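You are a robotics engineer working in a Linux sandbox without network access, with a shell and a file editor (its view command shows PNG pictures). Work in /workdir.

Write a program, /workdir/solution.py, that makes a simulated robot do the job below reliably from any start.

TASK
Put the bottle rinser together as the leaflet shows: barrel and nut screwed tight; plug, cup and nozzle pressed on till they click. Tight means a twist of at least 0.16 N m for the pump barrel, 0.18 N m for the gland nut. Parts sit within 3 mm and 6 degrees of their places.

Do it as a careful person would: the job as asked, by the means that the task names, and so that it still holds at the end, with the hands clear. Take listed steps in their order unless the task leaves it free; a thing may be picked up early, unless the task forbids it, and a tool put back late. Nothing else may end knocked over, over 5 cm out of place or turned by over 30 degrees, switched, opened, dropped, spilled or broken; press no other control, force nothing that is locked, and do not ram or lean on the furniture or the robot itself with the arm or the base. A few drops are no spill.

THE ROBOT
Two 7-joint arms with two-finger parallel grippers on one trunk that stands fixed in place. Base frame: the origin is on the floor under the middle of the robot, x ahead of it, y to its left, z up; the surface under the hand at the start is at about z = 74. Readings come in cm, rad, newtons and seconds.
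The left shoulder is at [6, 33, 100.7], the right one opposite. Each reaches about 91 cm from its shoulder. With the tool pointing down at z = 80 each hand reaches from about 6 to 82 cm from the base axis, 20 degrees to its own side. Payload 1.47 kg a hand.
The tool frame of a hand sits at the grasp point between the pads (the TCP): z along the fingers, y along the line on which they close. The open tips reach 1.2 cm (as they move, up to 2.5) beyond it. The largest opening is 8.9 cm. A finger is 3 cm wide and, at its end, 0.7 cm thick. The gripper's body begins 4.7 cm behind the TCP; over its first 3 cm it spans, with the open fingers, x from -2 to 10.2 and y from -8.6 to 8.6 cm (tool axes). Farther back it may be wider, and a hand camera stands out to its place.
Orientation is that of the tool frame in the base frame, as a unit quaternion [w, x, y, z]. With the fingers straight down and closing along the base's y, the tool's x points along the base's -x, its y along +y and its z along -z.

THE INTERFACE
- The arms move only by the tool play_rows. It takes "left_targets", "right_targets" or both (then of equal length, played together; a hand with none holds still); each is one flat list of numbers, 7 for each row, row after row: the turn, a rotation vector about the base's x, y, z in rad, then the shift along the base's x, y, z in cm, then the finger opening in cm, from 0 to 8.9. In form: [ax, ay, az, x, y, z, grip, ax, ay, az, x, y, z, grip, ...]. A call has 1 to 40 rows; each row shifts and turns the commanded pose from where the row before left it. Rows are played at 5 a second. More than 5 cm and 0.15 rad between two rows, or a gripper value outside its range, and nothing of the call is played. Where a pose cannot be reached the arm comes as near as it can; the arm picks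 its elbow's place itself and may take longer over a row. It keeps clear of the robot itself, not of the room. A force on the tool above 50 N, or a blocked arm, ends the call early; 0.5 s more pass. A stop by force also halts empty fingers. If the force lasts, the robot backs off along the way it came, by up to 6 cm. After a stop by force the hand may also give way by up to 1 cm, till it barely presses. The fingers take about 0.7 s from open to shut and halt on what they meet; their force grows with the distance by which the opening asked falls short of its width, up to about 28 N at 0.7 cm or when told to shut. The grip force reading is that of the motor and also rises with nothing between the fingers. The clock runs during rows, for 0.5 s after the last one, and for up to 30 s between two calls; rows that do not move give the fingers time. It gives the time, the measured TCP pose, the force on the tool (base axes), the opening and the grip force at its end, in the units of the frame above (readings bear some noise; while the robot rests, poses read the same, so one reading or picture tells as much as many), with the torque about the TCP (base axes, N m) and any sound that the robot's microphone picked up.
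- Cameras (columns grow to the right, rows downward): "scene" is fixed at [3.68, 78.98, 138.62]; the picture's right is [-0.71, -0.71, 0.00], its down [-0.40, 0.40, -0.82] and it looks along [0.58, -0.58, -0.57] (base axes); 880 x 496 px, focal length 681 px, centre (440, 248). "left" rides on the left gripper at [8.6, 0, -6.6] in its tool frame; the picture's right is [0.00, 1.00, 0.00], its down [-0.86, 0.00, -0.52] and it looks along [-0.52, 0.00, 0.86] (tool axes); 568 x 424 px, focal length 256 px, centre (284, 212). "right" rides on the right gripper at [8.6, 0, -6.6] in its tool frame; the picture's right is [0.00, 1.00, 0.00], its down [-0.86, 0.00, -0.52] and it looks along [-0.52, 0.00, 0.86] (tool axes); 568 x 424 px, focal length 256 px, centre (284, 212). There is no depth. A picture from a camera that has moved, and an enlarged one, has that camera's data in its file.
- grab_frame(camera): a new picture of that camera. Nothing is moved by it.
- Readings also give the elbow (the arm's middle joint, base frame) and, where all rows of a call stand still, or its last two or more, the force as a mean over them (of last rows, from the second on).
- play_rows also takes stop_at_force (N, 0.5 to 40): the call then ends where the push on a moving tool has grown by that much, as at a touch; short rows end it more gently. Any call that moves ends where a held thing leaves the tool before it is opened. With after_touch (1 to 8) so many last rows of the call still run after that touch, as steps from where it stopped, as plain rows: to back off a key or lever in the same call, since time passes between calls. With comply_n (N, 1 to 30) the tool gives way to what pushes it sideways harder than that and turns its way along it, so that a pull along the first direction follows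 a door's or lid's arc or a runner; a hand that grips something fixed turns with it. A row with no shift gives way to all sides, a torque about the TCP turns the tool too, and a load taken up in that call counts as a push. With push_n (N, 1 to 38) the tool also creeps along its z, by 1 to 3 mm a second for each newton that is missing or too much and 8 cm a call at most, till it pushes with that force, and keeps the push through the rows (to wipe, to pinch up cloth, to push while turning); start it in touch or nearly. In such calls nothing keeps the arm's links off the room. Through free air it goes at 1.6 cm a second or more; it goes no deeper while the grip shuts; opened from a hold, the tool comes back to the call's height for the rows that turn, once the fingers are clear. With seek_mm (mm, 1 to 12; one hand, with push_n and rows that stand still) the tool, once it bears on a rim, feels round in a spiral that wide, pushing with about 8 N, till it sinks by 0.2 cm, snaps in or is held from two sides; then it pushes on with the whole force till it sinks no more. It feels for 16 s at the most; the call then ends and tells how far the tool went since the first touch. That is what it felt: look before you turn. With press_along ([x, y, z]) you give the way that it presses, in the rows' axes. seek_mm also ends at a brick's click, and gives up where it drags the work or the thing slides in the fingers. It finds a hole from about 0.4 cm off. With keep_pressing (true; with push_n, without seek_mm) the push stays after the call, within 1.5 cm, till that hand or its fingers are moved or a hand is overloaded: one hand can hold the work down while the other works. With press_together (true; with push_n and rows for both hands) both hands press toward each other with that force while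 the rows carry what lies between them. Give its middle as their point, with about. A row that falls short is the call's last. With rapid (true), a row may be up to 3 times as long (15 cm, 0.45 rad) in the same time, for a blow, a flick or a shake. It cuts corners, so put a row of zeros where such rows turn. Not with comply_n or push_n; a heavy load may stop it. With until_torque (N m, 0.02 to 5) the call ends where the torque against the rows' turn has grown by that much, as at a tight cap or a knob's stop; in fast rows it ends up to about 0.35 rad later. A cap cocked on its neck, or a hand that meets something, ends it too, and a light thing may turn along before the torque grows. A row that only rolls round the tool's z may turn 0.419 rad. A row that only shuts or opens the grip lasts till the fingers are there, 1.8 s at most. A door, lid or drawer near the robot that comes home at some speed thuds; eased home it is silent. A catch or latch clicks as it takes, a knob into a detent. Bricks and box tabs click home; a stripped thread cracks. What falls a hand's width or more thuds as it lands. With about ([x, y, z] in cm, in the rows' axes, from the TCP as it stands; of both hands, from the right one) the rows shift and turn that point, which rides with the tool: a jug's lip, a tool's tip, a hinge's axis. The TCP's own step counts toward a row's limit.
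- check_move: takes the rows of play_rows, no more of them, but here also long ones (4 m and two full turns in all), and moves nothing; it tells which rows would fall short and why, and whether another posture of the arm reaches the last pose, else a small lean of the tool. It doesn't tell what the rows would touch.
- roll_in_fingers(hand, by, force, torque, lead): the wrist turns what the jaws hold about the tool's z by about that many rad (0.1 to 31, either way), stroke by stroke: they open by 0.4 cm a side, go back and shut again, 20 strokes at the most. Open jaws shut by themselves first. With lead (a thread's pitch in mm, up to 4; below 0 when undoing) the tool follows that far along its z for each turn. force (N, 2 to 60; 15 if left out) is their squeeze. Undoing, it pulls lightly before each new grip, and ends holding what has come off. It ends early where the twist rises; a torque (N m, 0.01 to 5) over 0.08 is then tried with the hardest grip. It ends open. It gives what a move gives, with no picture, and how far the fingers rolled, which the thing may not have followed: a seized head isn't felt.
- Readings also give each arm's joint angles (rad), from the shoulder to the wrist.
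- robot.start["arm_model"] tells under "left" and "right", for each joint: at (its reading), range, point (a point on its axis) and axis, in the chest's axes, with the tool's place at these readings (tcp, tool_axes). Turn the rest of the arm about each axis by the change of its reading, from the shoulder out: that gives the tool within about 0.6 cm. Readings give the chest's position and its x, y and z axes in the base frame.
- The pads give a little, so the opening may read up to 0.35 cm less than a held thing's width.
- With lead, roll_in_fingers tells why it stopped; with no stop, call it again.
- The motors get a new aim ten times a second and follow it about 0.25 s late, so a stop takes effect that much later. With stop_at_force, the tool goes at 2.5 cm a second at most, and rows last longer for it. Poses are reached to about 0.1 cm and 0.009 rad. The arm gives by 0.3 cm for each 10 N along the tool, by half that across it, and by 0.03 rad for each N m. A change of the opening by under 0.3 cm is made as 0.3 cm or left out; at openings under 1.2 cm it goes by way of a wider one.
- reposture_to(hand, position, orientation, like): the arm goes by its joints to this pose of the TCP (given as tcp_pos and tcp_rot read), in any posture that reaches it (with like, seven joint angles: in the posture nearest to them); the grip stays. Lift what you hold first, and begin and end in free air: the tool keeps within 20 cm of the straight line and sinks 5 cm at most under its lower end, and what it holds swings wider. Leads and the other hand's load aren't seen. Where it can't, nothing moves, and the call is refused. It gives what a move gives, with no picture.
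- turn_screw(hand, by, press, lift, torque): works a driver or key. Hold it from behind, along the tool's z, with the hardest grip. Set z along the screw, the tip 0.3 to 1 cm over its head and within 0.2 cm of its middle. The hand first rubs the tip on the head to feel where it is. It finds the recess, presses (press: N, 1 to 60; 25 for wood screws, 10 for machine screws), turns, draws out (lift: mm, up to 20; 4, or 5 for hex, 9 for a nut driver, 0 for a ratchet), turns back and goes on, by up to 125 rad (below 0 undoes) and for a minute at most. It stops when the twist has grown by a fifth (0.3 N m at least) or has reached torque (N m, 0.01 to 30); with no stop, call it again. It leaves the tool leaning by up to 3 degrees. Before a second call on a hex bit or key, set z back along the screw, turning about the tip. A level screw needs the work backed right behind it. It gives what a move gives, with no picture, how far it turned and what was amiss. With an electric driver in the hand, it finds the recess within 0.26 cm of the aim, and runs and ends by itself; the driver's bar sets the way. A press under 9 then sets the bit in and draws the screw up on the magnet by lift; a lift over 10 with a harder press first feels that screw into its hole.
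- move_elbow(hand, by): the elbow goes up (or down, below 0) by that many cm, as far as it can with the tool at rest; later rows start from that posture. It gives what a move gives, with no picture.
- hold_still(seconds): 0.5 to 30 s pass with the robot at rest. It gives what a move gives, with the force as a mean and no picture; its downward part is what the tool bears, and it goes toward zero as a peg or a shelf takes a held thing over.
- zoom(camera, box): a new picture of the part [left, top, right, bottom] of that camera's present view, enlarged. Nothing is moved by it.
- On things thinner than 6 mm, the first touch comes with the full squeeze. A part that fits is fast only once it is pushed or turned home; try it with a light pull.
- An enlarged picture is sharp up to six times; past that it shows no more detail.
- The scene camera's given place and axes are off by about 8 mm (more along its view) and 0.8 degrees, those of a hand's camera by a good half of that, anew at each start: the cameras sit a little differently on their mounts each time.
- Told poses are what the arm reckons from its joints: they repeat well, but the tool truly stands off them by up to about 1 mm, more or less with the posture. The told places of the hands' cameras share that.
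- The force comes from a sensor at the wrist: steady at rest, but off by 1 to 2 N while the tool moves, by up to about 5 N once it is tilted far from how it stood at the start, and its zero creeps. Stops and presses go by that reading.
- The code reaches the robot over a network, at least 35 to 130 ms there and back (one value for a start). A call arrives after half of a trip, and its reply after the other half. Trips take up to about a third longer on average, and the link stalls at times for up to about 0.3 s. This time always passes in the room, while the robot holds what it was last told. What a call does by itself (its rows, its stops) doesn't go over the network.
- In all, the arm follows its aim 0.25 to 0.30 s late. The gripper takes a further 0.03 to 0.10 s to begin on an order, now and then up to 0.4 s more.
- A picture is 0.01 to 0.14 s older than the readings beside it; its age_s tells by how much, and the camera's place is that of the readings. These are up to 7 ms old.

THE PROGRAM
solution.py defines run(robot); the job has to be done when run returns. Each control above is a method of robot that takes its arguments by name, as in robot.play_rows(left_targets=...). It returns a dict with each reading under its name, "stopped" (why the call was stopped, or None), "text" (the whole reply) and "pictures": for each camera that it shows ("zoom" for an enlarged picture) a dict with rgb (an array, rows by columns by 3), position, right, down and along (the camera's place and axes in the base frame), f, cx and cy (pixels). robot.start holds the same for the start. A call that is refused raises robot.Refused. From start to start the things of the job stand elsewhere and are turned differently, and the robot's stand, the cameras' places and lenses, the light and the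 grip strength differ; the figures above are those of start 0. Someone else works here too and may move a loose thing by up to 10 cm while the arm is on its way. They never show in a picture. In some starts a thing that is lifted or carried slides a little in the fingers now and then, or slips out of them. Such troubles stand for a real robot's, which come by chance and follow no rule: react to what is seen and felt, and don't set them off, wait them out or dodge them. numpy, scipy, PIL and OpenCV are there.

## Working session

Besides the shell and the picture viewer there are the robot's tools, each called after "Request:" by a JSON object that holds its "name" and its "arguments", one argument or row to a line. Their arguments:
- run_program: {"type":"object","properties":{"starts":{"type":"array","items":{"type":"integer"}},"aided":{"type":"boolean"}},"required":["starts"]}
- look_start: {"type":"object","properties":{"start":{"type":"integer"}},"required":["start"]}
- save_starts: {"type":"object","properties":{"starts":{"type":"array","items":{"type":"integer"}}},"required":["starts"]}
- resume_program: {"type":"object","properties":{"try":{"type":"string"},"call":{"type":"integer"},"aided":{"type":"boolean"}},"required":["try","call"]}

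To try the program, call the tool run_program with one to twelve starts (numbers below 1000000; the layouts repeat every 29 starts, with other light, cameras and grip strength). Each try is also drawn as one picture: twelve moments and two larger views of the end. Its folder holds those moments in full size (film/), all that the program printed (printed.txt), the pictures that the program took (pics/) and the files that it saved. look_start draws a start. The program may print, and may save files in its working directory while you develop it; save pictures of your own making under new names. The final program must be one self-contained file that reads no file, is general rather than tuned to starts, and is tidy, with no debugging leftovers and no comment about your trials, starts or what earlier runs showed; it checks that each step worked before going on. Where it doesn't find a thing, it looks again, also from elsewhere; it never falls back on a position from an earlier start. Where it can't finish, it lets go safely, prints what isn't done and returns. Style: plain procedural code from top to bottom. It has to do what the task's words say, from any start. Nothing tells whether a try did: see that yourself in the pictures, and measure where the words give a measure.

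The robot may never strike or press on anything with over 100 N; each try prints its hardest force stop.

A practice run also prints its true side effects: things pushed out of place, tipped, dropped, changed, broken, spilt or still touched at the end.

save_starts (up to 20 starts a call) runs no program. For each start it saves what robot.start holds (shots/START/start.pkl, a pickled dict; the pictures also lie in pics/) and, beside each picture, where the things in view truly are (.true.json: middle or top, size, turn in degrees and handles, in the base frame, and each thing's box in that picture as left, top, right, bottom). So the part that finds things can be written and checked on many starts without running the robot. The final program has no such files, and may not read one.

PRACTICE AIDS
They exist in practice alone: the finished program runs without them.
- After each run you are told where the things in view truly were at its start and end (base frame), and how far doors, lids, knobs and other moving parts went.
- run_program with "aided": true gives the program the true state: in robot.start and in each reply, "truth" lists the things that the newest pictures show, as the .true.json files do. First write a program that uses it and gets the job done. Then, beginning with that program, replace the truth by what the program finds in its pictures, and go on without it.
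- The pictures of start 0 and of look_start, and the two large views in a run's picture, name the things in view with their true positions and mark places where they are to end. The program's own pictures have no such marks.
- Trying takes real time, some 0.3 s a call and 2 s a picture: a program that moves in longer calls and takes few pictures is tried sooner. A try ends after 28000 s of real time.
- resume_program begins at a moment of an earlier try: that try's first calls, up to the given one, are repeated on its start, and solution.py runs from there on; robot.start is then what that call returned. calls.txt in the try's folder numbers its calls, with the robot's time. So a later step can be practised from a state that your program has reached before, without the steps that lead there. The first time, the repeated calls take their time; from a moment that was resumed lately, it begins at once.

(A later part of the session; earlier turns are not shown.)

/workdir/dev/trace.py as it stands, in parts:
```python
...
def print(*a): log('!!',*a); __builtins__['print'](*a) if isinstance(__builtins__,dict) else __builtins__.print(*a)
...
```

```bash
cd /workdir && cat src/h_job.py; cat dev/trace.py; cat mk.sh lg.sh
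```

```text
# ---------------------------------------------------------------- fitting a part

# What guides each part in, then heights of the part's foot over the table: just above the guide,
# how far it is lowered, below which it has entered, and where it ends up.
SEATS = {"strainer": ("bowl", 1.65, 0.6, 1.02, 0.8), "plug": ("drain", 2.0, 0.9, 1.75, 0.85),
         "seal": ("bowl", 3.35, 3.35, 3.6, 1.35), "barrel": ("bowl", 3.55, 2.5, 3.0, 1.87),
         "ball": ("barrel", 9.7, 9.2, 9.45, 2.9), "spring": ("barrel", 9.7, 6.5, 8.8, 3.15),
         "plunger": ("barrel", 9.7, 7.6, 9.2, 7.68), "bush": ("plunger", 17.5, 8.8, 16.4, 8.76),
         "nut": ("bush", 10.3, 9.45, 9.65, 8.51), "grid": ("nut", 10.0, 5.2, 5.8, 5.45),
         "cup": ("plunger", 17.5, 12.2, 16.4, 12.45), "nozzle": ("plunger", 17.5, 16.2, 17.0, 16.15)}
LEAD = 0.3


def fitted_pose(name):
    return shifted(rig.bowl, rig.drain + 0.8 * UP if name == "drain" else rig.fitted[name])


def over_seat(name, height):
    return rig.bowl[:3, 3] + (rig.drain if name == "plug" else 0) + height * UP


def stack_top():
    return max([3.2] + [shift[2] + height_of(name) for name, shift in rig.fitted.items() if name != "bowl"])


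def align(hand, goal, point, within=0.03):
    """Brings a point of the tool exactly over its place; a hop each time frees the joints."""
    aim = goal
    for count in range(10):
        go(hand, [shifted(aim, 0.4 * UP), aim][count == 0:], 1.0)
        rest(hand)
        off = (carry(tool_pose(hand), point) - carry(goal, point)) * [1, 1, 0]
        if np.linalg.norm(off) < within + 0.003 * count:
            break
        aim = shifted(rig.aim[hand], (aim - rig.aim[hand])[:3, 3] - 0.4 * off)


def fitting_pose(hand, name):
    """A good pose of the tool with the held part over its seat."""
    held, options, joints = rig.held[hand][1], [], joints_of(hand)
    yaws = [(0, yaw) for yaw in YAWS]
    if name == "plug":
        azimuth = np.arctan2(rig.drain[1], rig.drain[0])
        yaws = [(3 * abs(off) + 0.4 * flip, azimuth + off + flip * np.pi)
                for off in (0, -0.12, 0.12, -0.24, 0.24) for flip in (0, 1)]
    for price, yaw in yaws:
        tool = upright_over(held, over_seat(name, SEATS[name][1]), pointing_down((0, 0, 0), yaw))
        options.append((price + effort(hand, tool), tool))

    def turning(tool):
        posture = posture_for(hand, tool)
        return None if posture is None else 0.05 * abs(posture[6] - joints[6])

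    for tool, in cheapest_first(options, turning):
        return tool
    raise Trouble(f"the {hand} hand can't reach the seat of the {name}")


def hover(hand, name):
    """Holds the part over the rinser and looks at both; gives the middle of the part's guide."""
    guide, tool = SEATS[name][0], fitting_pose(hand, name)
    for _ in range(3):
        before = rig.bowl
        travel(hand, upright_over(rig.held[hand][1], over_seat(name, stack_top() + 5), tool))
        rest(hand)
        see_held(hand)
        see_bowl(hand)
        if np.linalg.norm(rig.bowl - before) < 1.5:
            break
    pose, others = fitted_pose(guide), things(guide) + [(name, held_pose(hand))]
    view = zoom_on(hand, pose[:3, 3] + UP * (2.5 if guide == "bowl" else height_of(guide) - 0.8), 3.4)
    seen = fit(guide, pose, [view], (0.2, 0.1, 0.05, 0.03), (0.1, 0.1, 0.005, 1e-4, 1e-4, 1e-4),
               others=others)
    if agreement(guide, seen, view, others) < 0.3:
        seen = pose
    return np.array([*seen[:2, 3], TABLE])


def put_on(name):
    """Fetches the part and lowers it into its seat; gives the hand, which still holds it."""
    hand = fetch(name)
    _, entry, bottom, entered, _ = SEATS[name]
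    for aside in ((0, 0), (0, 0), (0.15, 0), (-0.15, 0), (0, 0.15), (0, -0.15)):
        middle = hover(hand, name)
        held = rig.held[hand][1]
        goal = upright_over(held, middle + entry * UP, rig.aim[hand])
        goal = shifted(goal, goal[:3, :2] @ aside * [1, 1, 0])
        go(hand, [shifted(goal, UP * (rig.aim[hand] - goal)[2, 3])])
        if not move(hand, goal, 0.5, stop_at_force=4)["stopped"]:
            align(hand, goal, held[:3, 3])
            if bottom < entry:
                move(hand, shifted(rig.aim[hand], UP * (bottom - entry)),
                     0.25 if entry - bottom < 3 else 0.4, stop_at_force=3)
                rest(hand)
            if held_pose(hand)[2, 3] < TABLE + entered:
                return hand
    raise Trouble(f"the {name} won't go in")


def leave(hand, lift=2):
    """Lets go of a part that is in its seat."""
    name = rig.held[hand][0]
    rig.fitted[name] = over_seat(name, SEATS[name][4]) - rig.bowl[:3, 3]
    release(hand, {"seal": 5.5, "plug": 2.7}.get(name, openings_for(name)[0]), lift)


def unfit(name, why):
    """Counts the part as loose again, so that it is looked for and fitted anew."""
    rig.loose[name] = fitted_pose(name)
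    del rig.fitted[name]
    raise Trouble(why)


def inspect(name, guesses):
    """Looks at a fitted part from two sides; gives its pose against the bowl, if it is there."""
    hand, tools = two_looks(name, shifted(rig.bowl, guesses[0][:3, 3]), 14 + 1.4 * size_of(name))
    views, of_bowl = [], []
    for tool in tools:
        look_from(hand, tool)
        of_bowl.append(see_bowl(hand))
        views.append(close_up(hand, name, shifted(rig.bowl, guesses[0][:3, 3]), 1.5))
    bowl = fit("bowl", rig.bowl, of_bowl, (0.1, 0.05), UPRIGHT, others=things("bowl"))
    rig.bowl, others = frame([*bowl[:2, 3], TABLE]), things(name)
    poses = [fit(name, bowl @ guess, views, (0.25, 0.12, 0.06, 0.04), (0.3, 0.3, 0.4, 0.1, 0.1, 1e-4),
                 others=others) for guess in guesses]
    scores = [np.mean([agreement(name, pose, view, others) for view in views]) for pose in poses]
    return inverse(bowl) @ poses[np.argmax(scores)] if max(scores) > 0.3 else None


def seat_guesses(name, *heights):
    return [frame(over_seat(name, height) - rig.bowl[:3, 3]) for height in (SEATS[name][4], *heights)]


def is_seated(name, pose):
    """Whether a pose against the bowl is the part's seat; if so, it is noted."""
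    if pose is None:
        return False
    off = pose[:3, 3] - seat_guesses(name)[0][:3, 3]
    if np.linalg.norm(off[:2]) > 0.24 or abs(off[2]) > 0.22 or tilt_of(pose) > 0.075:
        return False
    rig.fitted[name] = pose[:3, 3]
    return True


def lay_in(name):
    """A part that only has to be laid or slid in."""
    if name not in rig.fitted:
        leave(put_on(name))
    if not is_seated(name, inspect(name, seat_guesses(name, SEATS[name][4] + 0.55))):
        unfit(name, f"the {name} doesn't sit right")


def point_fingers(opening, tips, yaws):
    """Brings the working hand's finger tips just over a place; gives the hand and its pose there."""
    hand = rig.working
    for yaw in yaws:
        tool = pointing_down(tips + UP * tip_reach(opening), yaw)
        if posture_for(hand, tool) is not None:
            travel(hand, shifted(tool, UP * 1.5), opening)
            align(hand, rig.aim[hand], [0, 0, 2.5], 0.06)
            return hand, tool
    raise Trouble(f"the {hand} hand can't reach into the bowl")


def lay_in_seal(name):
    """The soft seal is dropped over the boss; if it hangs askew, its high side is brushed down."""
    if name not in rig.fitted:
        leave(put_on(name))
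    askew = [frame(2.69 * UP - 0.11 * way, tipped(0.81 * UP - 0.59 * way)) for way in CIRCLE[::2]]
    for _ in range(4):
        pose = inspect(name, seat_guesses(name) + askew)
        if is_seated(name, pose):
            return
        if pose is None or np.linalg.norm(pose[:2, 3]) > 0.8:
            break
        high = -unit(pose[:3, 2] * [1, 1, 0])
        azimuth = np.arctan2(high[1], high[0])
        hand, tool = point_fingers(0, over_seat(name, 3.33) - 2 * high, (azimuth, azimuth + np.pi))
        move(hand, tool, 0.5, stop_at_force=3)
        move(hand, shifted(tool, 1.8 * high), 0.3, stop_at_force=3)
    unfit(name, "the seal doesn't lie flat round the boss")


def look_down_barrel():
    hand = rig.working
    tool = frame(axes=rig.aim[hand][:3, :3])
    look_from(hand, shifted(tool, over_seat("barrel", 23) - (tool @ rig.mount[hand])[:3, 3]))
    return zoom_on(hand, over_seat("barrel", 8), 1.8)


def drop_in(name):
    """The ball and the spring vanish in the barrel, so they are looked for down its bore."""
    if name not in rig.fitted:
        leave(put_on(name))
    view = look_down_barrel()
    if not shows_in_bore(view, name):
        unfit(name, f"the {name} is not in the barrel")


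def shows_in_bore(view, name):
    return True


# ---------------------------------------------------------------- pressing and screwing

def downward(hand):
    """The way to press; it leans a little, as the arm gives under the load."""
    return (-UP - 0.2 * unit((rig.bowl[:3, 3] - shoulder_of(hand)) * [1, 1, 0])).tolist()


def press(hand):
    """Pushes down harder and harder and then eases off; tells whether it clicked."""
    idle, clicks = rest(hand)[2], rig.clicks
    for force in (12, 17, 22, 27):
        if rig.clicks == clicks:
            play(hand, still_rows(hand, 5), push_n=force, press_along=downward(hand))
    for _ in range(12):
        load = rest(hand)[2] - idle
        if load < 2.5:
            break
        move(hand, shifted(rig.aim[hand], UP * max(0.03 * load, 0.3)))
    return rig.clicks > clicks


def press_on(name):
    """A part that has to click; if it didn't in the grip, the finger tips press on its top."""
    if name not in rig.fitted:
        hand = put_on(name)
        if press(hand):
            rig.clicked.add(name)
        leave(hand)
    for _ in range(3):
        pose = inspect(name, seat_guesses(name, SEATS[name][4] + 0.65))
        if name in rig.clicked and is_seated(name, pose):
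            return
        if pose is None or tilt_of(pose) > 0.2 or np.linalg.norm((pose - seat_guesses(name)[0])[:2, 3]) > 0.35:
            break
        rig.fitted[name] = pose[:3, 3]
        azimuth = np.arctan2(rig.drain[1], rig.drain[0])
        hand, tool = point_fingers(4.4 if name == "cup" else 0,
                                   carry(rig.bowl @ pose, height_of(name) * UP), (azimuth, azimuth + np.pi))
        move(hand, shifted(tool, -0.4 * UP), 0.3, stop_at_force=3)
        if press(hand) or is_seated(name, pose):
            rig.clicked.add(name)
    if name in rig.clicked:
        raise Trouble(f"the {name} clicked but isn't seen in its seat")
    unfit(name, f"the {name} did not click in")


def orbit(hand, name, angle, lead=0.0):
    """Rows that take the tool round a fitted part's axis, sinking by the lead at each turn."""
    count, axis = int(abs(angle) / 0.135) + 1, fitted_pose(name)
    return rows_through(hand, [axis @ frame(UP * lead * a / (2 * np.pi), turn(UP * a)) @ inverse(axis)
                               @ rig.aim[hand] for a in angle * np.arange(1, count + 1) / count], 3)


def twist_on(hand, name):
    force = rest(hand)
    lever = (tool_pose(hand) - fitted_pose(name))[:3, 3] / 100
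    return rig.reading[hand + "_torque"][2] + np.cross(lever, force)[2]


def tighten(hand, name):
    """Twists the part home while pressing down, so that the table holds the bowl.

    Gives the twist that was reached.
    """
    idle = twist = twist_on(hand, name)
    set_grip(hand, 0)
    play(hand, still_rows(hand, 3), push_n=12, press_along=downward(hand))
    for push in np.repeat([12, 16, 20, 24], 5).tolist():
        angle = 0.13 if twist - idle < 0.08 else 0.04
        play(hand, orbit(hand, name, -angle) + still_rows(hand, 1), push_n=push, press_along=downward(hand))
        twist = twist_on(hand, name)
        if twist - idle > 0.29:
            break
    set_grip(hand, openings_for(name)[0])
    return twist - max(idle, twist_on(hand, name))


def turning_pose(hand, name):
    """The tool's pose at the start of a stroke; round the nut it leans, to miss the plunger."""
    held = hold_of(name, -0.32, 0.75, -0.9, 0.45) if name == "nut" else fitting_holds(name)[0][1]
    away = fitted_pose(name)[:3, 3] - shoulder_of(hand)
    return fitted_pose(name) @ frame(axes=turn(UP * (np.arctan2(away[1], away[0]) - np.pi + 2))) @ inverse(held)


def see_screwed(hand, name):
    """Measures how high a part stands on its thread."""
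    see_bowl(hand)
    pose, others = fitted_pose(name), things(name)
    view = close_up(hand, name, pose)
    poses = [fit(name, shifted(pose, UP * off), [view], (0.2, 0.1, 0.05), (0.1, 0.1, 0.4, 0.02, 0.02, 1e-4),
                 others=others) for off in (0, 0.4, -0.4)]
    scores = [agreement(name, pose, view, others) for pose in poses]
    if max(scores) < 0.3 or tilt_of(poses[np.argmax(scores)]) > 0.1:
        if rig.fitted[name][2] > SEATS[name][4] + 0.65:
            unfit(name, f"the {name} is not on its thread")
        raise Trouble(f"the {name} isn't seen on its thread")
    rig.fitted[name] = middle_of(name, poses[np.argmax(scores)]) - UP * height_of(name) / 2 - rig.bowl[:3, 3]


def screw_on(name):
    """Runs the part down its thread stroke by stroke, and tightens it."""
    wide, seat = openings_for(name)[0], SEATS[name][4]
    if name not in rig.fitted:
        hand = put_on(name)
        if name == "barrel":
            rig.fitted[name] = (held_pose(hand) - rig.bowl)[:3, 3]
            play(hand, orbit(hand, name, -1.0, LEAD), until_torque=0.08)
        leave(hand)
        rig.fitted[name] = UP * (seat + 0.85)
    hand, firm = rig.working, False
    tool = turning_pose(hand, name)
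    travel(hand, shifted(tool, UP * (stack_top() + 1 - rig.fitted[name][2])), wide)
    rest(hand)
    see_screwed(hand, name)
    for _ in range(12):
        tool = turning_pose(hand, name)
        if move(hand, tool, 0.5, stop_at_force=5)["stopped"]:
            raise Trouble(f"the fingers met something on their way round the {name}")
        align(hand, tool, carry(inverse(tool), middle_of(name, fitted_pose(name))), 0.05)
        if rig.fitted[name][2] < seat + (0.22 if firm else 0.06):
            if tighten(hand, name) > 0.23:
                return see_screwed(hand, name)
        else:
            set_grip(hand, 0)
            firm = bool(play(hand, orbit(hand, name, -4, LEAD), until_torque=0.08)["stopped"])
            set_grip(hand, wide)
        turned = turn_vector(tool[:3, :3] @ rig.aim[hand][:3, :3].T)[2]
        play(hand, orbit(hand, name, (turned + 1) % (2 * np.pi) - 1))
        rest(hand)
        see_screwed(hand, name)
    raise Trouble(f"the {name} won't tighten")


# ---------------------------------------------------------------- the job

def begin(robot):
    start = robot.start
    rig.robot, rig.reading = robot, dict(start)
    rig.chest = frame(start["chest position"], np.array(start["chest axes"]).T)
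    rig.arms = {hand: {key: np.array(value, float) for key, value in start["arm_model"][hand].items()}
                for hand in HANDS}
    rig.mount, rig.focal, rig.picture_size, rig.aim, rig.aim_weight = {}, {}, {}, {}, {}
    for hand in HANDS:
        picture = start["pictures"][hand]
        camera = camera_pose(picture)
        rig.mount[hand] = inverse(frame(start[hand + "_tcp_pos"], camera[:3, :3] @ CAMERA_AXES.T)) @ camera
        rig.focal[hand], rig.picture_size[hand] = picture["f"], np.array(picture["rgb"].shape[1::-1])
        reset_aim(hand)
    rig.grip, rig.held, rig.working = dict.fromkeys(HANDS, OPEN), dict.fromkeys(HANDS), None
    rig.loose, rig.fitted, rig.clicked, rig.clicks, rig.surveys = {}, {}, set(), 0, 0
    rig.ground = np.full(MAP_SHAPE, TABLE, np.float32)
    rig.chance = np.random.default_rng(0)


def get_ready():
    """Looks over the table, calibrates both hand cameras on the bowl and finds everything."""
    for hand in HANDS:
        reposture(hand, parking_pose(hand), posture_for(hand, parking_pose(hand)))
    views = survey()
    find_furniture(views)
    rig.loose["bowl"] = find_bowl(views)
    for hand in ("right", "left"):
        rig.loose["bowl"] = calibrate(hand, rig.loose["bowl"], 4)
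        remount(hand, rig.mount[hand], views)
    find_furniture(views)
    find_parts(views)


def find_drain(views):
    places = [shifted(rig.bowl, 5.39 * heading(angle) + 0.8 * UP) for angle in np.arange(0, 6.28, 0.09)]
    others = [("bowl", rig.bowl)]
    scores = [sum(agreement("drain", fit("drain", place, [view], (0.15,), SETTLED), view, others)
                  for view in views[:2]) for place in places]
    drain = fit("drain", places[np.argmax(scores)], views, (0.2, 0.1, 0.05), SETTLED, others=others)
    if max(agreement("drain", drain, view, others) for view in views) < 0.35:
        raise Trouble("the drain is not seen in the bowl")
    rig.drain = (drain - rig.bowl)[:3, 3] * [1, 1, 0]


def set_up_bowl(name):
    """Brings the bowl to a free place where both hands can work all round it."""
    if name not in rig.fitted:
        hand = fetch(name)
        spots = np.array([(x, y, TABLE) for x in (35, 36, 37, 38) for y in range(-8, 11)])
        room = room_round(spots, name) - 0.1 * np.abs(spots - [37, 1, TABLE]).sum(axis=1)
        put_down(hand, upright_over(rig.held[hand][1], spots[room.argmax()], rig.aim[hand]))
        rig.bowl, rig.fitted[name] = frame([*rig.loose.pop(name)[:2, 3], TABLE]), np.zeros(3)
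    for hand in (rig.working, *(other for other in HANDS if other != rig.working)):
        rig.bowl = frame([*calibrate(hand, rig.bowl, 6)[:2, 3], TABLE])
    hand, tools = two_looks(name, rig.bowl, 24)
    views = []
    for tool in tools:
        look_from(hand, tool)
        views.append(see_bowl(hand))
    find_drain(views)


STEPS = (("bowl", set_up_bowl), ("strainer", lay_in), ("plug", press_on), ("seal", lay_in_seal),
         ("barrel", screw_on), ("ball", drop_in), ("spring", drop_in), ("plunger", lay_in),
         ("bush", lay_in), ("nut", screw_on), ("grid", lay_in), ("cup", press_on), ("nozzle", press_on))


def persist(step, *arguments):
    """Tries a step again after each mishap; tells whether it was done in the end."""
    for _ in range(6):
        try:
            step(*arguments)
            return True
        except (Trouble, rig.robot.Refused) as trouble:
            print(trouble)
            free_hands()
            if isinstance(trouble, Lost):
                break
    return False


def run(robot):
    begin(robot)
    left = list(STEPS)
    if persist(get_ready):
        while left and persist(left[0][1], left[0][0]):
            del left[0]
    if rig.working:
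        persist(park, rig.working)
    print("Not fitted: " + ", ".join(name for name, _ in left) if left else "The rinser is together.")

# ======================== development tracer
import traceback as _tb
cv2.setNumThreads(1)
_N={'rinser bowl':'bowl','strainer ring':'strainer','seal ring':'seal','valve ball':'ball','guide bush':'bush','drip grid':'grid','drain plug':'plug','pump barrel':'barrel','gland nut':'nut','bottle cup':'cup','spray nozzle':'nozzle'}
TR={}; _SH=[]; _LAST=[]; _AG=[]
def _f(x,n=2): return '['+' '.join(f'{v:.{n}f}' for v in np.ravel(x))+']'
def _P(T): return 'None' if T is None else f'{_f(T[:3,3])} t{np.degrees(tilt_of(T)):.1f}'
def _err(n,T): return f' err{_f(middle_of(n,T)-TR[n]["centre"])} tt{TR[n]["tilt"]}' if n in TR and T is not None else ''
def shot(v,items,label):
    im=overlay(v,items); im=cv2.resize(im,(378,282),interpolation=cv2.INTER_AREA); cv2.putText(im,f'{rig.ncall} {label}',(4,16),0,0.5,(255,255,0),1,cv2.LINE_AA)
    _os.makedirs('dbg',exist_ok=True); _Im.fromarray(im).save(f'dbg/{rig.ncall:04d}_{len(_SH)%10}_{label.replace(" ","_")}.jpg',quality=85); _SH.append(0)
def _wrap(name):
    def deco(w):
        f=globals()[name]; globals()[name]=lambda *a,**k:w(f,*a,**k)
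    return deco
@_wrap('call')
def _(f,control,**a):
    rig.ncall=getattr(rig,'ncall',0)+1; r=f(control,**a)
    if isinstance(r.get('truth'),list):
        for t in r['truth']: TR[_N.get(t['name'],t['name'])]=t
    h=a.get('hand') or ('left' if 'left_targets' in a else 'right' if 'right_targets' in a else None)
    ex=[l for l in r['text'].split('\n') if l.startswith(('heard','stops so','stopped')) or 'short' in l]
    if h and (ex or control=='reposture_to'): log('      ',control,h,{k:v for k,v in a.items() if k in('push_n','stop_at_force','until_torque')},_f(r[h+'_tcp_pos']),' | '.join(ex).replace('; the commanded pose is now the measured one','').replace('the force on the tool changed by as much as was asked','touch')[:200])
    return r
@_wrap('zoom_on')
def _(f,*a): v=f(*a); _LAST.append(v); del _LAST[:-6]; return v
@_wrap('agreement')
def _(f,*a): s=f(*a); _AG.append((s,a)); del _AG[:-60]; return s
@_wrap('travel')
def _(f,hand,goal,*a):
    f(hand,goal,*a); j=posture_for(hand,goal); d=joints_of(hand)-j; e=difference(tool_pose(hand),goal)
    if abs(d[[4,6]]).max()>0.7 or np.linalg.norm(e[3:])>0.4 or np.linalg.norm(e[:3])>0.03: log('      posture',hand,_f(joints_of(hand),1),'planned',_f(j,1),'off',_f(e))
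@_wrap('calibrate')
def _(f,hand,bowl,count):
    m=rig.mount[hand]
    try: b=f(hand,bowl,count)
    finally: log('  calib',hand,_f(difference(rig.mount[hand],m)*np.repeat([57.3,1],3)),'agree',_f([s for s,_ in _AG[-count:]]))
    log('    bowl',_P(b)+_err('bowl',b)); return b
@_wrap('find_parts')
def _(f,views):
    t=_tm.process_time(); f(views); log(f'  parts {_tm.process_time()-t:.0f}s',' '.join(f'{n}{_f(middle_of(n,p)[:2],0)}'+(f'!{np.linalg.norm(middle_of(n,p)-TR[n]["centre"]):.1f}' if n in TR and np.linalg.norm(middle_of(n,p)-TR[n]["centre"])>1 else '') for n,p in rig.loose.items()),'missing',[n for n in COLOURS if n not in rig.loose and n not in rig.fitted])
    _pk.dump([{**vars(v),'blurred':{}} for v in views],open(f'survey{rig.surveys}.pkl','wb')) if rig.surveys>1 else None
_LOC=[]
@_wrap('locate')
def _(f,n,vs): r=f(n,vs); _LOC[:]=[r,vs]; return r
@_wrap('look_closely')
def _(f,n,g):
    vs=f(n,g); p=rig.loose[n] if vs else None
    log('  look',n,_P(p)+_err(n,p),'scores',_f([s for s,_ in _LOC[0][:3]]))
    for v in _LOC[1]: shot(v,[(n,p)] if vs else [],'look '+n)
    if not vs: _pk.dump([{**vars(v),'blurred':{}} for v in _LOC[1]],open(f'miss{rig.ncall}.pkl','wb'))
    return vs
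@_wrap('take')
def _(f,n,hand,held,tool,views):
    log('  take',n,hand,f'pitch {pitch_of(held):.2f} lean {np.degrees(np.arccos(-tool[2,2].clip(-1,1))):.0f} roll {np.degrees(tool[2,1]):.0f} clear {clearance(tool,openings_for(n)[0],obstacles(n)):.2f}',_f(held[:3,3])); f(n,hand,held,tool,views)
@_wrap('see_held')
def _(f,hand):
    n,h0=rig.held[hand]; _AG.clear()
    try: f(hand)
    finally:
        h=rig.held[hand][1]
        if _AG: s,a=max(_AG,key=lambda x:x[0]); shot(a[2],[(n,a[1])],'held '+n)
        log('    held',n,'gap',opening_of(hand),'moved',_f(middle_of(n,h)-middle_of(n,h0)),f'{np.degrees(pitch_of(h)-pitch_of(h0)):.1f}deg agree',_f([s for s,_ in _AG]))
@_wrap('put_down')
def _(f,hand,place): n=rig.held[hand][0]; f(hand,place); log('  put down',n,_P(rig.loose[n]),f'low {lowest_of(n,rig.loose[n]):.2f}')
@_wrap('hover')
def _(f,hand,n):
    b=rig.bowl; m=f(hand,n); s,a=_AG[-1]; shot(a[2],[(a[0],a[1],a[3])],'guide '+n)
    log('    hover',n,'bowl moved',_f((rig.bowl-b)[:2,3]),f'{_AG[-2][0]:.2f} guide',_f((m-over_seat(n,0))[:2]),f'{s:.2f}'); rig._mid=m; return m
@_wrap('align')
def _(f,hand,goal,point,*a):
    c=rig.ncall; f(hand,goal,point,*a); e=np.linalg.norm((carry(tool_pose(hand),point)-carry(goal,point))[:2])
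    if rig.ncall-c>10 or e>0.06: log('      align',(rig.ncall-c)//2,f'{e:.3f}')
@_wrap('put_on')
def _(f,n): h=f(n); log('  put on',n,_P(shifted(held_pose(h),-rig._mid)),'F',_f(rig.reading[h+'_mean force'],1)); return h
@_wrap('inspect')
def _(f,n,g):
    p=f(n,g); ag=_AG[-2*len(g):]; k=int(np.argmax([ag[2*i][0]+ag[2*i+1][0] for i in range(len(g))]))
    for s,a in ag[2*k:2*k+2]: shot(a[2],[(n,a[1],a[3])],'check '+n)
    log('  inspect',n,_P(p and None if False else (None if p is None else shifted(p,-(rig.drain if n=='plug' else 0*UP)))),_f([s for s,_ in ag[2*k:2*k+2]]),'true',_f(np.array(TR[n]['centre'])-TR['bowl']['centre']+[0,0,3-height_of(n)/2],1) if n in TR and 'bowl' in TR else ''); return p
@_wrap('see_screwed')
def _(f,hand,n):
    try: f(hand,n)
    finally:
        s,a=max(_AG[-3:],key=lambda x:x[0]); log('    screwed',n,_f(rig.fitted.get(n,0)),f't{np.degrees(tilt_of(a[1])):.1f} {s:.2f}',_f(rig.bowl[:2,3])); shot(a[2],[(a[0],a[1],a[3])],'screw '+n)
_TW=[]
@_wrap('twist_on')
def _(f,*a): t=f(*a); _TW.append(t); return t
@_wrap('tighten')
def _(f,*a): _TW.clear(); t=f(*a); log('  tighten',f'{t:.2f}',_f(np.array(_TW)-_TW[0])); return t
@_wrap('press')
def _(f,h): z=tool_pose(h)[2,3]; r=f(h); log('  press',r,f'{tool_pose(h)[2,3]-z:.2f}'); return r
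@_wrap('shows_in_bore')
def _(f,v,n): r=f(v,n); shot(v,[],'bore '+n); _pk.dump(({**vars(v),'blurred':{}},rig.bowl),open(f'bore_{n}_{rig.ncall}.pkl','wb')); log('  bore',n,r); return r
@_wrap('find_drain')
def _(f,views): f(views); log('  drain',_f(rig.drain),f'{np.linalg.norm(rig.drain):.2f}',_f([s for s,_ in _AG[-2:]]))
def print(*a): log('!!',*a); __builtins__['print'](*a) if isinstance(__builtins__,dict) else __builtins__.print(*a)
_SKIP=('robot','reading','ncall')
@_wrap('persist')
def _(f,step,*a):
    log('==',step.__name__,*a,f'cpu {_tm.process_time():.0f}')
    if a and step is not park: _pk.dump({k:(v.astype(np.float16) if k=='ground' and False else v) for k,v in vars(rig).items() if k not in('robot',) and k!='reading'}|{'reading':{k:v for k,v in rig.reading.items() if k!='pictures'}},__import__('gzip').open(f'ck_{a[0]}.pkl','wb',1))
    return f(step,*a)
_run=run
def run(robot):
    try:
        if globals().get('RESUME'):
            d,n=RESUME; vars(rig).update(_pk.load(__import__('gzip').open(f'/workdir/runs/{d}/ck_{n}.pkl'))); rig.robot=robot
            steps=list(STEPS)[[s for s,_ in STEPS].index(n):]
            for s,fn in steps:
                if not persist(fn,s) or s==globals().get('UNTIL'): break
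        else: _run(robot)
    except Exception: log('CRASH',_tb.format_exc()); raise
    log('END',f'cpu {_tm.process_time():.0f}')
#!/bin/sh
cd /workdir
cat src/[a-h]_*.py "$@" > solution.py
python3 -m py_compile solution.py
#!/bin/sh
for d in /workdir/runs/$1; do echo "#### $d"; sed 's/   */  /g' $d/log.txt | grep -E "${2:-.}" | cut -c1-${3:-220}; done
```

```bash
cd /workdir && ./mk.sh dev/tools.py dev/trace.py && cat dev/tools.py | head -80
```

```text
# ======================== development helpers
import pickle as _pk, time as _tm, os as _os, re as _re
from PIL import Image as _Im
np.set_printoptions(precision=3,suppress=True,linewidth=200)
_LOG=[]
def log(*a):
    t=rig.reading.get('time',0) if hasattr(rig,'reading') else 0
    with open('log.txt','a') as f: print(f'[{t:.0f}s #{getattr(rig,"ncall",0)}]',*a,file=f)
def overlay(view,items,name=None):
    im=view.rgb.copy()
    for it in items:
        P,_=edges_in(view,*it)
        for u in project(view,P): cv2.circle(im,(int(u[0]*16),int(u[1]*16)),10,(0,255,255),-1,cv2.LINE_AA,4)
    if name: _Im.fromarray(im).save(name+'.jpg',quality=90)
    return im
def keep(view,name):
    d=dict(vars(view)); d['blurred']={}; _pk.dump(d,open(name+'.pkl','wb'))
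def loadview(f): return SimpleNamespace(**_pk.load(open(f,'rb')))
def brief(r,h):
    ex=[l for l in r['text'].split('\n') if not l.startswith(('chest','left_','right_','time','left joints','right joints'))]
    return f"{h} p{np.array(r[h+'_tcp_pos'])} F{r.get(h+'_mean force',r[h+'_contact_force'])} M{r[h+'_torque']} gap {r[h+'_finger_gap']} {r[h+'_finger_force']} "+' | '.join(ex)
def sheet(ims,path,cols=3,scale=1):
    ims=[cv2.resize(i,(int(568*scale),int(424*scale)),interpolation=cv2.INTER_AREA) for i in ims]
    while len(ims)%cols: ims.append(np.zeros_like(ims[0]))
    _Im.fromarray(np.vstack([np.hstack(ims[j:j+cols]) for j in range(0,len(ims),cols)])).save(path)
```

Request:
{"name": "run_program", "arguments": {
  "starts": [0,1],
  "aided": true
}}

```text
start 0: the program crashed; ended at 0 s after 0 calls; force stops 0; side effects: none; picture: runs/031_start0/film.png
truly, at the start (base frame, cm): rinser bowl middle [59.6, 23.6, 77.0], turned -3.0 degrees; strainer ring middle [51.6, 49.2, 76.2], turned -166.0 degrees; seal ring middle [49.5, 39.2, 75.2], turned 151.0 degrees; valve ball middle [50.3, -6.5, 75.7], turned 16.0 degrees; spring middle [50.8, 1.6, 77.2], turned 90.0 degrees; plunger middle [72.9, -3.1, 79.7], turned 92.0 degrees; guide bush middle [50.4, 6.7, 76.1], turned 131.0 degrees; drip grid middle [66.2, 48.6, 76.2], turned 96.0 degrees; drain plug middle [49.4, -12.5, 76.2], turned 104.0 degrees; pump barrel middle [66.8, 9.0, 78.7], turned -173.0 degrees; gland nut middle [65.2, -18.5, 74.8], turned -101.0 degrees; bottle cup middle [75.4, -15.1, 76.8], turned -84.0 degrees; spray nozzle middle [59.9, -20.1, 75.3], turned -49.0 degrees; pump board middle [62.9, -3.6, 75.2], turned -88.0 degrees; muslin middle [35.0, -48.3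, 75.9], its own corners [[25.5, -52.3, 74.1], [29.8, -45.0, 74.1], [40.3, -45.8, 74.1], [34.4, -55.4, 74.2]], 23% lying open
truly, at the end (base frame, cm): rinser bowl middle [59.6, 23.6, 77.0], turned -3.0 degrees; strainer ring middle [51.6, 49.2, 76.2], turned -166.0 degrees; seal ring middle [49.5, 39.2, 75.2], turned 151.0 degrees; valve ball middle [50.3, -6.5, 75.7], turned 16.0 degrees; spring middle [50.8, 1.6, 77.2], turned 90.0 degrees; plunger middle [72.9, -3.1, 79.7], turned 92.0 degrees; guide bush middle [50.4, 6.7, 76.1], turned 131.0 degrees; drip grid middle [66.2, 48.6, 76.2], turned 96.0 degrees; drain plug middle [49.4, -12.5, 76.2], turned 104.0 degrees; pump barrel middle [66.8, 9.0, 78.7], turned -173.0 degrees; gland nut middle [65.2, -18.5, 74.8], turned -101.0 degrees; bottle cup middle [75.4, -15.1, 76.8], turned -84.0 degrees; spray nozzle middle [59.9, -20.1, 75.3], turned -49.0 degrees; pump board middle [62.9, -3.6, 75.2], turned -88.0 degrees; muslin middle [35.0, -48.3, 75.9], its own corners [[25.5, -52.3, 74.1], [29.8, -45.0, 74.1], [40.3, -45.8, 74.1], [34.4, -55.4, 74.2]], 23% lying open
Traceback (most recent call last):
  File "solution.py", line 2092, in run
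    else: _run(robot)
          ~~~~^^^^^^^
  File "solution.py", line 1948, in run
    if persist(get_ready):
       ~~~~~~~^^^^^^^^^^^
  File "solution.py", line 1994, in <lambda>
    f=globals()[name]; globals()[name]=lambda *a,**k:w(f,*a,**k)
                                                     ~^^^^^^^^^^
  File "solution.py", line 2081, in _
    log('==',step.__name__,*a,f'cpu {_tm.process_time():.0f}')
    ~~~^^^^^^^^^^^^^^^^^^^^^^^^^^^^^^^^^^^^^^^^^^^^^^^^^^^^^^^
  File "solution.py", line 1962, in log
    with open('log.txt','a') as f: print(f'[{t:.0f}s #{getattr(rig,"ncall",0)}]',*a,file=f)
                                   ~~~~~^^^^^^^^^^^^^^^^^^^^^^^^^^^^^^^^^^^^^^^^^^^^^^^^^^^
TypeError: print() got an unexpected keyword argument 'file'

During handling of the above exception, another exception occurred:

Traceback (most recent call last):
  File "solution.py", line 2093, in run
    except Exception: log('CRASH',_tb.format_exc()); raise
                      ~~~^^^^^^^^^^^^^^^^^^^^^^^^^^
  File "solution.py", line 1962, in log
    with open('log.txt','a') as f: print(f'[{t:.0f}s #{getattr(rig,"ncall",0)}]',*a,file=f)
                                   ~~~~~^^^^^^^^^^^^^^^^^^^^^^^^^^^^^^^^^^^^^^^^^^^^^^^^^^^
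TypeError: print() got an unexpected keyword argument 'file'

start 1: the program crashed; ended at 0 s after 0 calls; force stops 0; side effects: none; picture: runs/031_start1/film.png
truly, at the start (base frame, cm): rinser bowl middle [68.4, 14.3, 77.0], turned -89.0 degrees; strainer ring middle [45.8, 46.2, 75.2], turned -173.0 degrees; seal ring middle [50.6, 35.6, 75.2], turned -99.0 degrees; valve ball middle [65.7, -5.9, 75.7], turned 95.0 degrees; spring middle [58.0, -13.6, 77.2], turned 60.0 degrees; plunger middle [73.5, -9.0, 79.7], turned 90.0 degrees; guide bush middle [60.1, -18.8, 76.1], turned 101.0 degrees; drip grid middle [64.0, 51.4, 76.2], turned -17.0 degrees; drain plug middle [59.4, -9.0, 76.2], turned 40.0 degrees; pump barrel middle [72.0, -2.8, 78.7], turned 148.0 degrees; gland nut middle [62.0, -25.3, 74.8], turned -148.0 degrees; bottle cup middle [72.8, -20.2, 76.8], turned -95.0 degrees; spray nozzle middle [57.9, -2.2, 76.3], turned -18.0 degrees; pump board middle [63.5, -9.0, 75.2], turned -90.0 degrees; grid board middle [64.0, 41.5, 74.8], turned -90.0 degrees
truly, at the end (base frame, cm): rinser bowl middle [68.4, 14.3, 77.0], turned -89.0 degrees; strainer ring middle [45.8, 46.2, 75.2], turned -173.0 degrees; seal ring middle [50.6, 35.6, 75.2], turned -99.0 degrees; valve ball middle [65.7, -5.9, 75.7], turned 95.0 degrees; spring middle [58.0, -13.6, 77.2], turned 60.0 degrees; plunger middle [73.5, -9.0, 79.7], turned 90.0 degrees; guide bush middle [60.1, -18.8, 76.1], turned 101.0 degrees; drip grid middle [64.0, 51.4, 76.2], turned -17.0 degrees; drain plug middle [59.4, -9.0, 76.2], turned 40.0 degrees; pump barrel middle [72.0, -2.8, 78.7], turned 148.0 degrees; gland nut middle [62.0, -25.3, 74.8], turned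 -148.0 degrees; bottle cup middle [72.8, -20.2, 76.8], turned -95.0 degrees; spray nozzle middle [57.9, -2.2, 76.3], turned -18.0 degrees; pump board middle [63.5, -9.0, 75.2], turned -90.0 degrees; grid board middle [64.0, 41.5, 74.8], turned -90.0 degrees
Traceback (most recent call last):
  File "solution.py", line 2092, in run
    else: _run(robot)
          ~~~~^^^^^^^
  File "solution.py", line 1948, in run
    if persist(get_ready):
       ~~~~~~~^^^^^^^^^^^
  File "solution.py", line 1994, in <lambda>
    f=globals()[name]; globals()[name]=lambda *a,**k:w(f,*a,**k)
                                                     ~^^^^^^^^^^
  File "solution.py", line 2081, in _
    log('==',step.__name__,*a,f'cpu {_tm.process_time():.0f}')
    ~~~^^^^^^^^^^^^^^^^^^^^^^^^^^^^^^^^^^^^^^^^^^^^^^^^^^^^^^^
  File "solution.py", line 1962, in log
    with open('log.txt','a') as f: print(f'[{t:.0f}s #{getattr(rig,"ncall",0)}]',*a,file=f)
                                   ~~~~~^^^^^^^^^^^^^^^^^^^^^^^^^^^^^^^^^^^^^^^^^^^^^^^^^^^
TypeError: print() got an unexpected keyword argument 'file'

During handling of the above exception, another exception occurred:

Traceback (most recent call last):
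  File "solution.py", line 2093, in run
    except Exception: log('CRASH',_tb.format_exc()); raise
                      ~~~^^^^^^^^^^^^^^^^^^^^^^^^^^
  File "solution.py", line 1962, in log
    with open('log.txt','a') as f: print(f'[{t:.0f}s #{getattr(rig,"ncall",0)}]',*a,file=f)
                                   ~~~~~^^^^^^^^^^^^^^^^^^^^^^^^^^^^^^^^^^^^^^^^^^^^^^^^^^^
TypeError: print() got an unexpected keyword argument 'file'
```

```bash
cd /workdir && python3 - <<'E'
s=open('dev/tools.py').read()
s=s.replace("""with open('log.txt','a') as f: print(f'[{t:.0f}s #{getattr(rig,"ncall",0)}]',*a,file=f)""","""with open('log.txt','a') as f: f.write(' '.join(map(str,(f'[{t:.0f}s #{getattr(rig,"ncall",0)}]',*a)))+'\\n')""")
open('dev/tools.py','w').write(s)
E
./mk.sh dev/tools.py dev/trace.py
```

```text
(no output)
```

Request:
{"name": "run_program", "arguments": {
  "starts": [0],
  "aided": true
}}

```text
start 0: the program ran to its end; ended at 1099 s after 776 calls; force stops 0; side effects: none; picture: runs/032_start0/film.png
truly, at the start (base frame, cm): rinser bowl middle [59.6, 23.6, 77.0], turned -3.0 degrees; strainer ring middle [51.6, 49.2, 76.2], turned -166.0 degrees; seal ring middle [49.5, 39.2, 75.2], turned 151.0 degrees; valve ball middle [50.3, -6.5, 75.7], turned 16.0 degrees; spring middle [50.8, 1.6, 77.2], turned 90.0 degrees; plunger middle [72.9, -3.1, 79.7], turned 92.0 degrees; guide bush middle [50.4, 6.7, 76.1], turned 131.0 degrees; drip grid middle [66.2, 48.6, 76.2], turned 96.0 degrees; drain plug middle [49.4, -12.5, 76.2], turned 104.0 degrees; pump barrel middle [66.8, 9.0, 78.7], turned -173.0 degrees; gland nut middle [65.2, -18.5, 74.8], turned -101.0 degrees; bottle cup middle [75.4, -15.1, 76.8], turned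 -84.0 degrees; spray nozzle middle [59.9, -20.1, 75.3], turned -49.0 degrees; pump board middle [62.9, -3.6, 75.2], turned -88.0 degrees; muslin middle [35.0, -48.3, 75.9], its own corners [[25.5, -52.3, 74.1], [29.8, -45.0, 74.1], [40.3, -45.8, 74.1], [34.4, -55.4, 74.2]], 23% lying open
truly, at the end (base frame, cm): rinser bowl middle [34.2, -0.2, 77.0], turned -41.0 degrees; strainer ring middle [34.2, -0.2, 76.0], turned 76.0 degrees; seal ring middle [34.1, -0.2, 75.6], turned 41.0 degrees; valve ball middle [34.2, -0.1, 77.5], turned 46.0 degrees; spring middle [34.2, -0.2, 79.4], turned 98.0 degrees; plunger middle [55.9, 7.5, 75.6], turned 172.0 degrees; guide bush middle [50.3, 6.7, 76.1], turned 133.0 degrees; drip grid middle [66.2, 48.6, 76.2], turned 96.0 degrees; drain plug middle [36.7, -5.0, 76.1], turned -164.0 degrees; pump barrel middle [34.2, -0.2, 79.7], turned 102.0 degrees; gland nut middle [65.2, -18.5, 74.8], turned -101.0 degrees; bottle cup middle [75.4, -15.1, 76.8], turned -84.0 degrees; spray nozzle middle [59.9, -20.1, 75.3], turned -49.0 degrees; muslin middle [35.0, -48.3, 75.9], its own corners [[25.5, -52.3, 74.1], [29.8, -45.0, 74.1], [40.3, -45.8, 74.1], [34.4, -55.4, 74.2]], 23% lying open; blue glass cloth middle [52.6, -50.7, 76.0], its own corners [[52.3, -51.0, 74.1], [57.0, -39.0, 75.8], [57.8, -43.5, 77.1], [42.7, -56.3, 74.1]], 22% lying open; grid board middle [61.8, 48.1, 74.8], turned -84.0 degrees
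the left hand was stopped: stopped in row 4 (left hand): the held thing left the tool; the commanded pose is now the measured one
the left hand can't reach a pose
the right hand was stopped: stopped in row 8 (right hand): the held thing left the tool; the commanded pose is now the measured one
the fingers can't get at the plunger
the fingers can't get at the plunger
the fingers can't get at the plunger
the fingers can't get at the plunger
the fingers can't get at the plunger
Not fitted: plunger, bush, nut, grid, cup, nozzle
```

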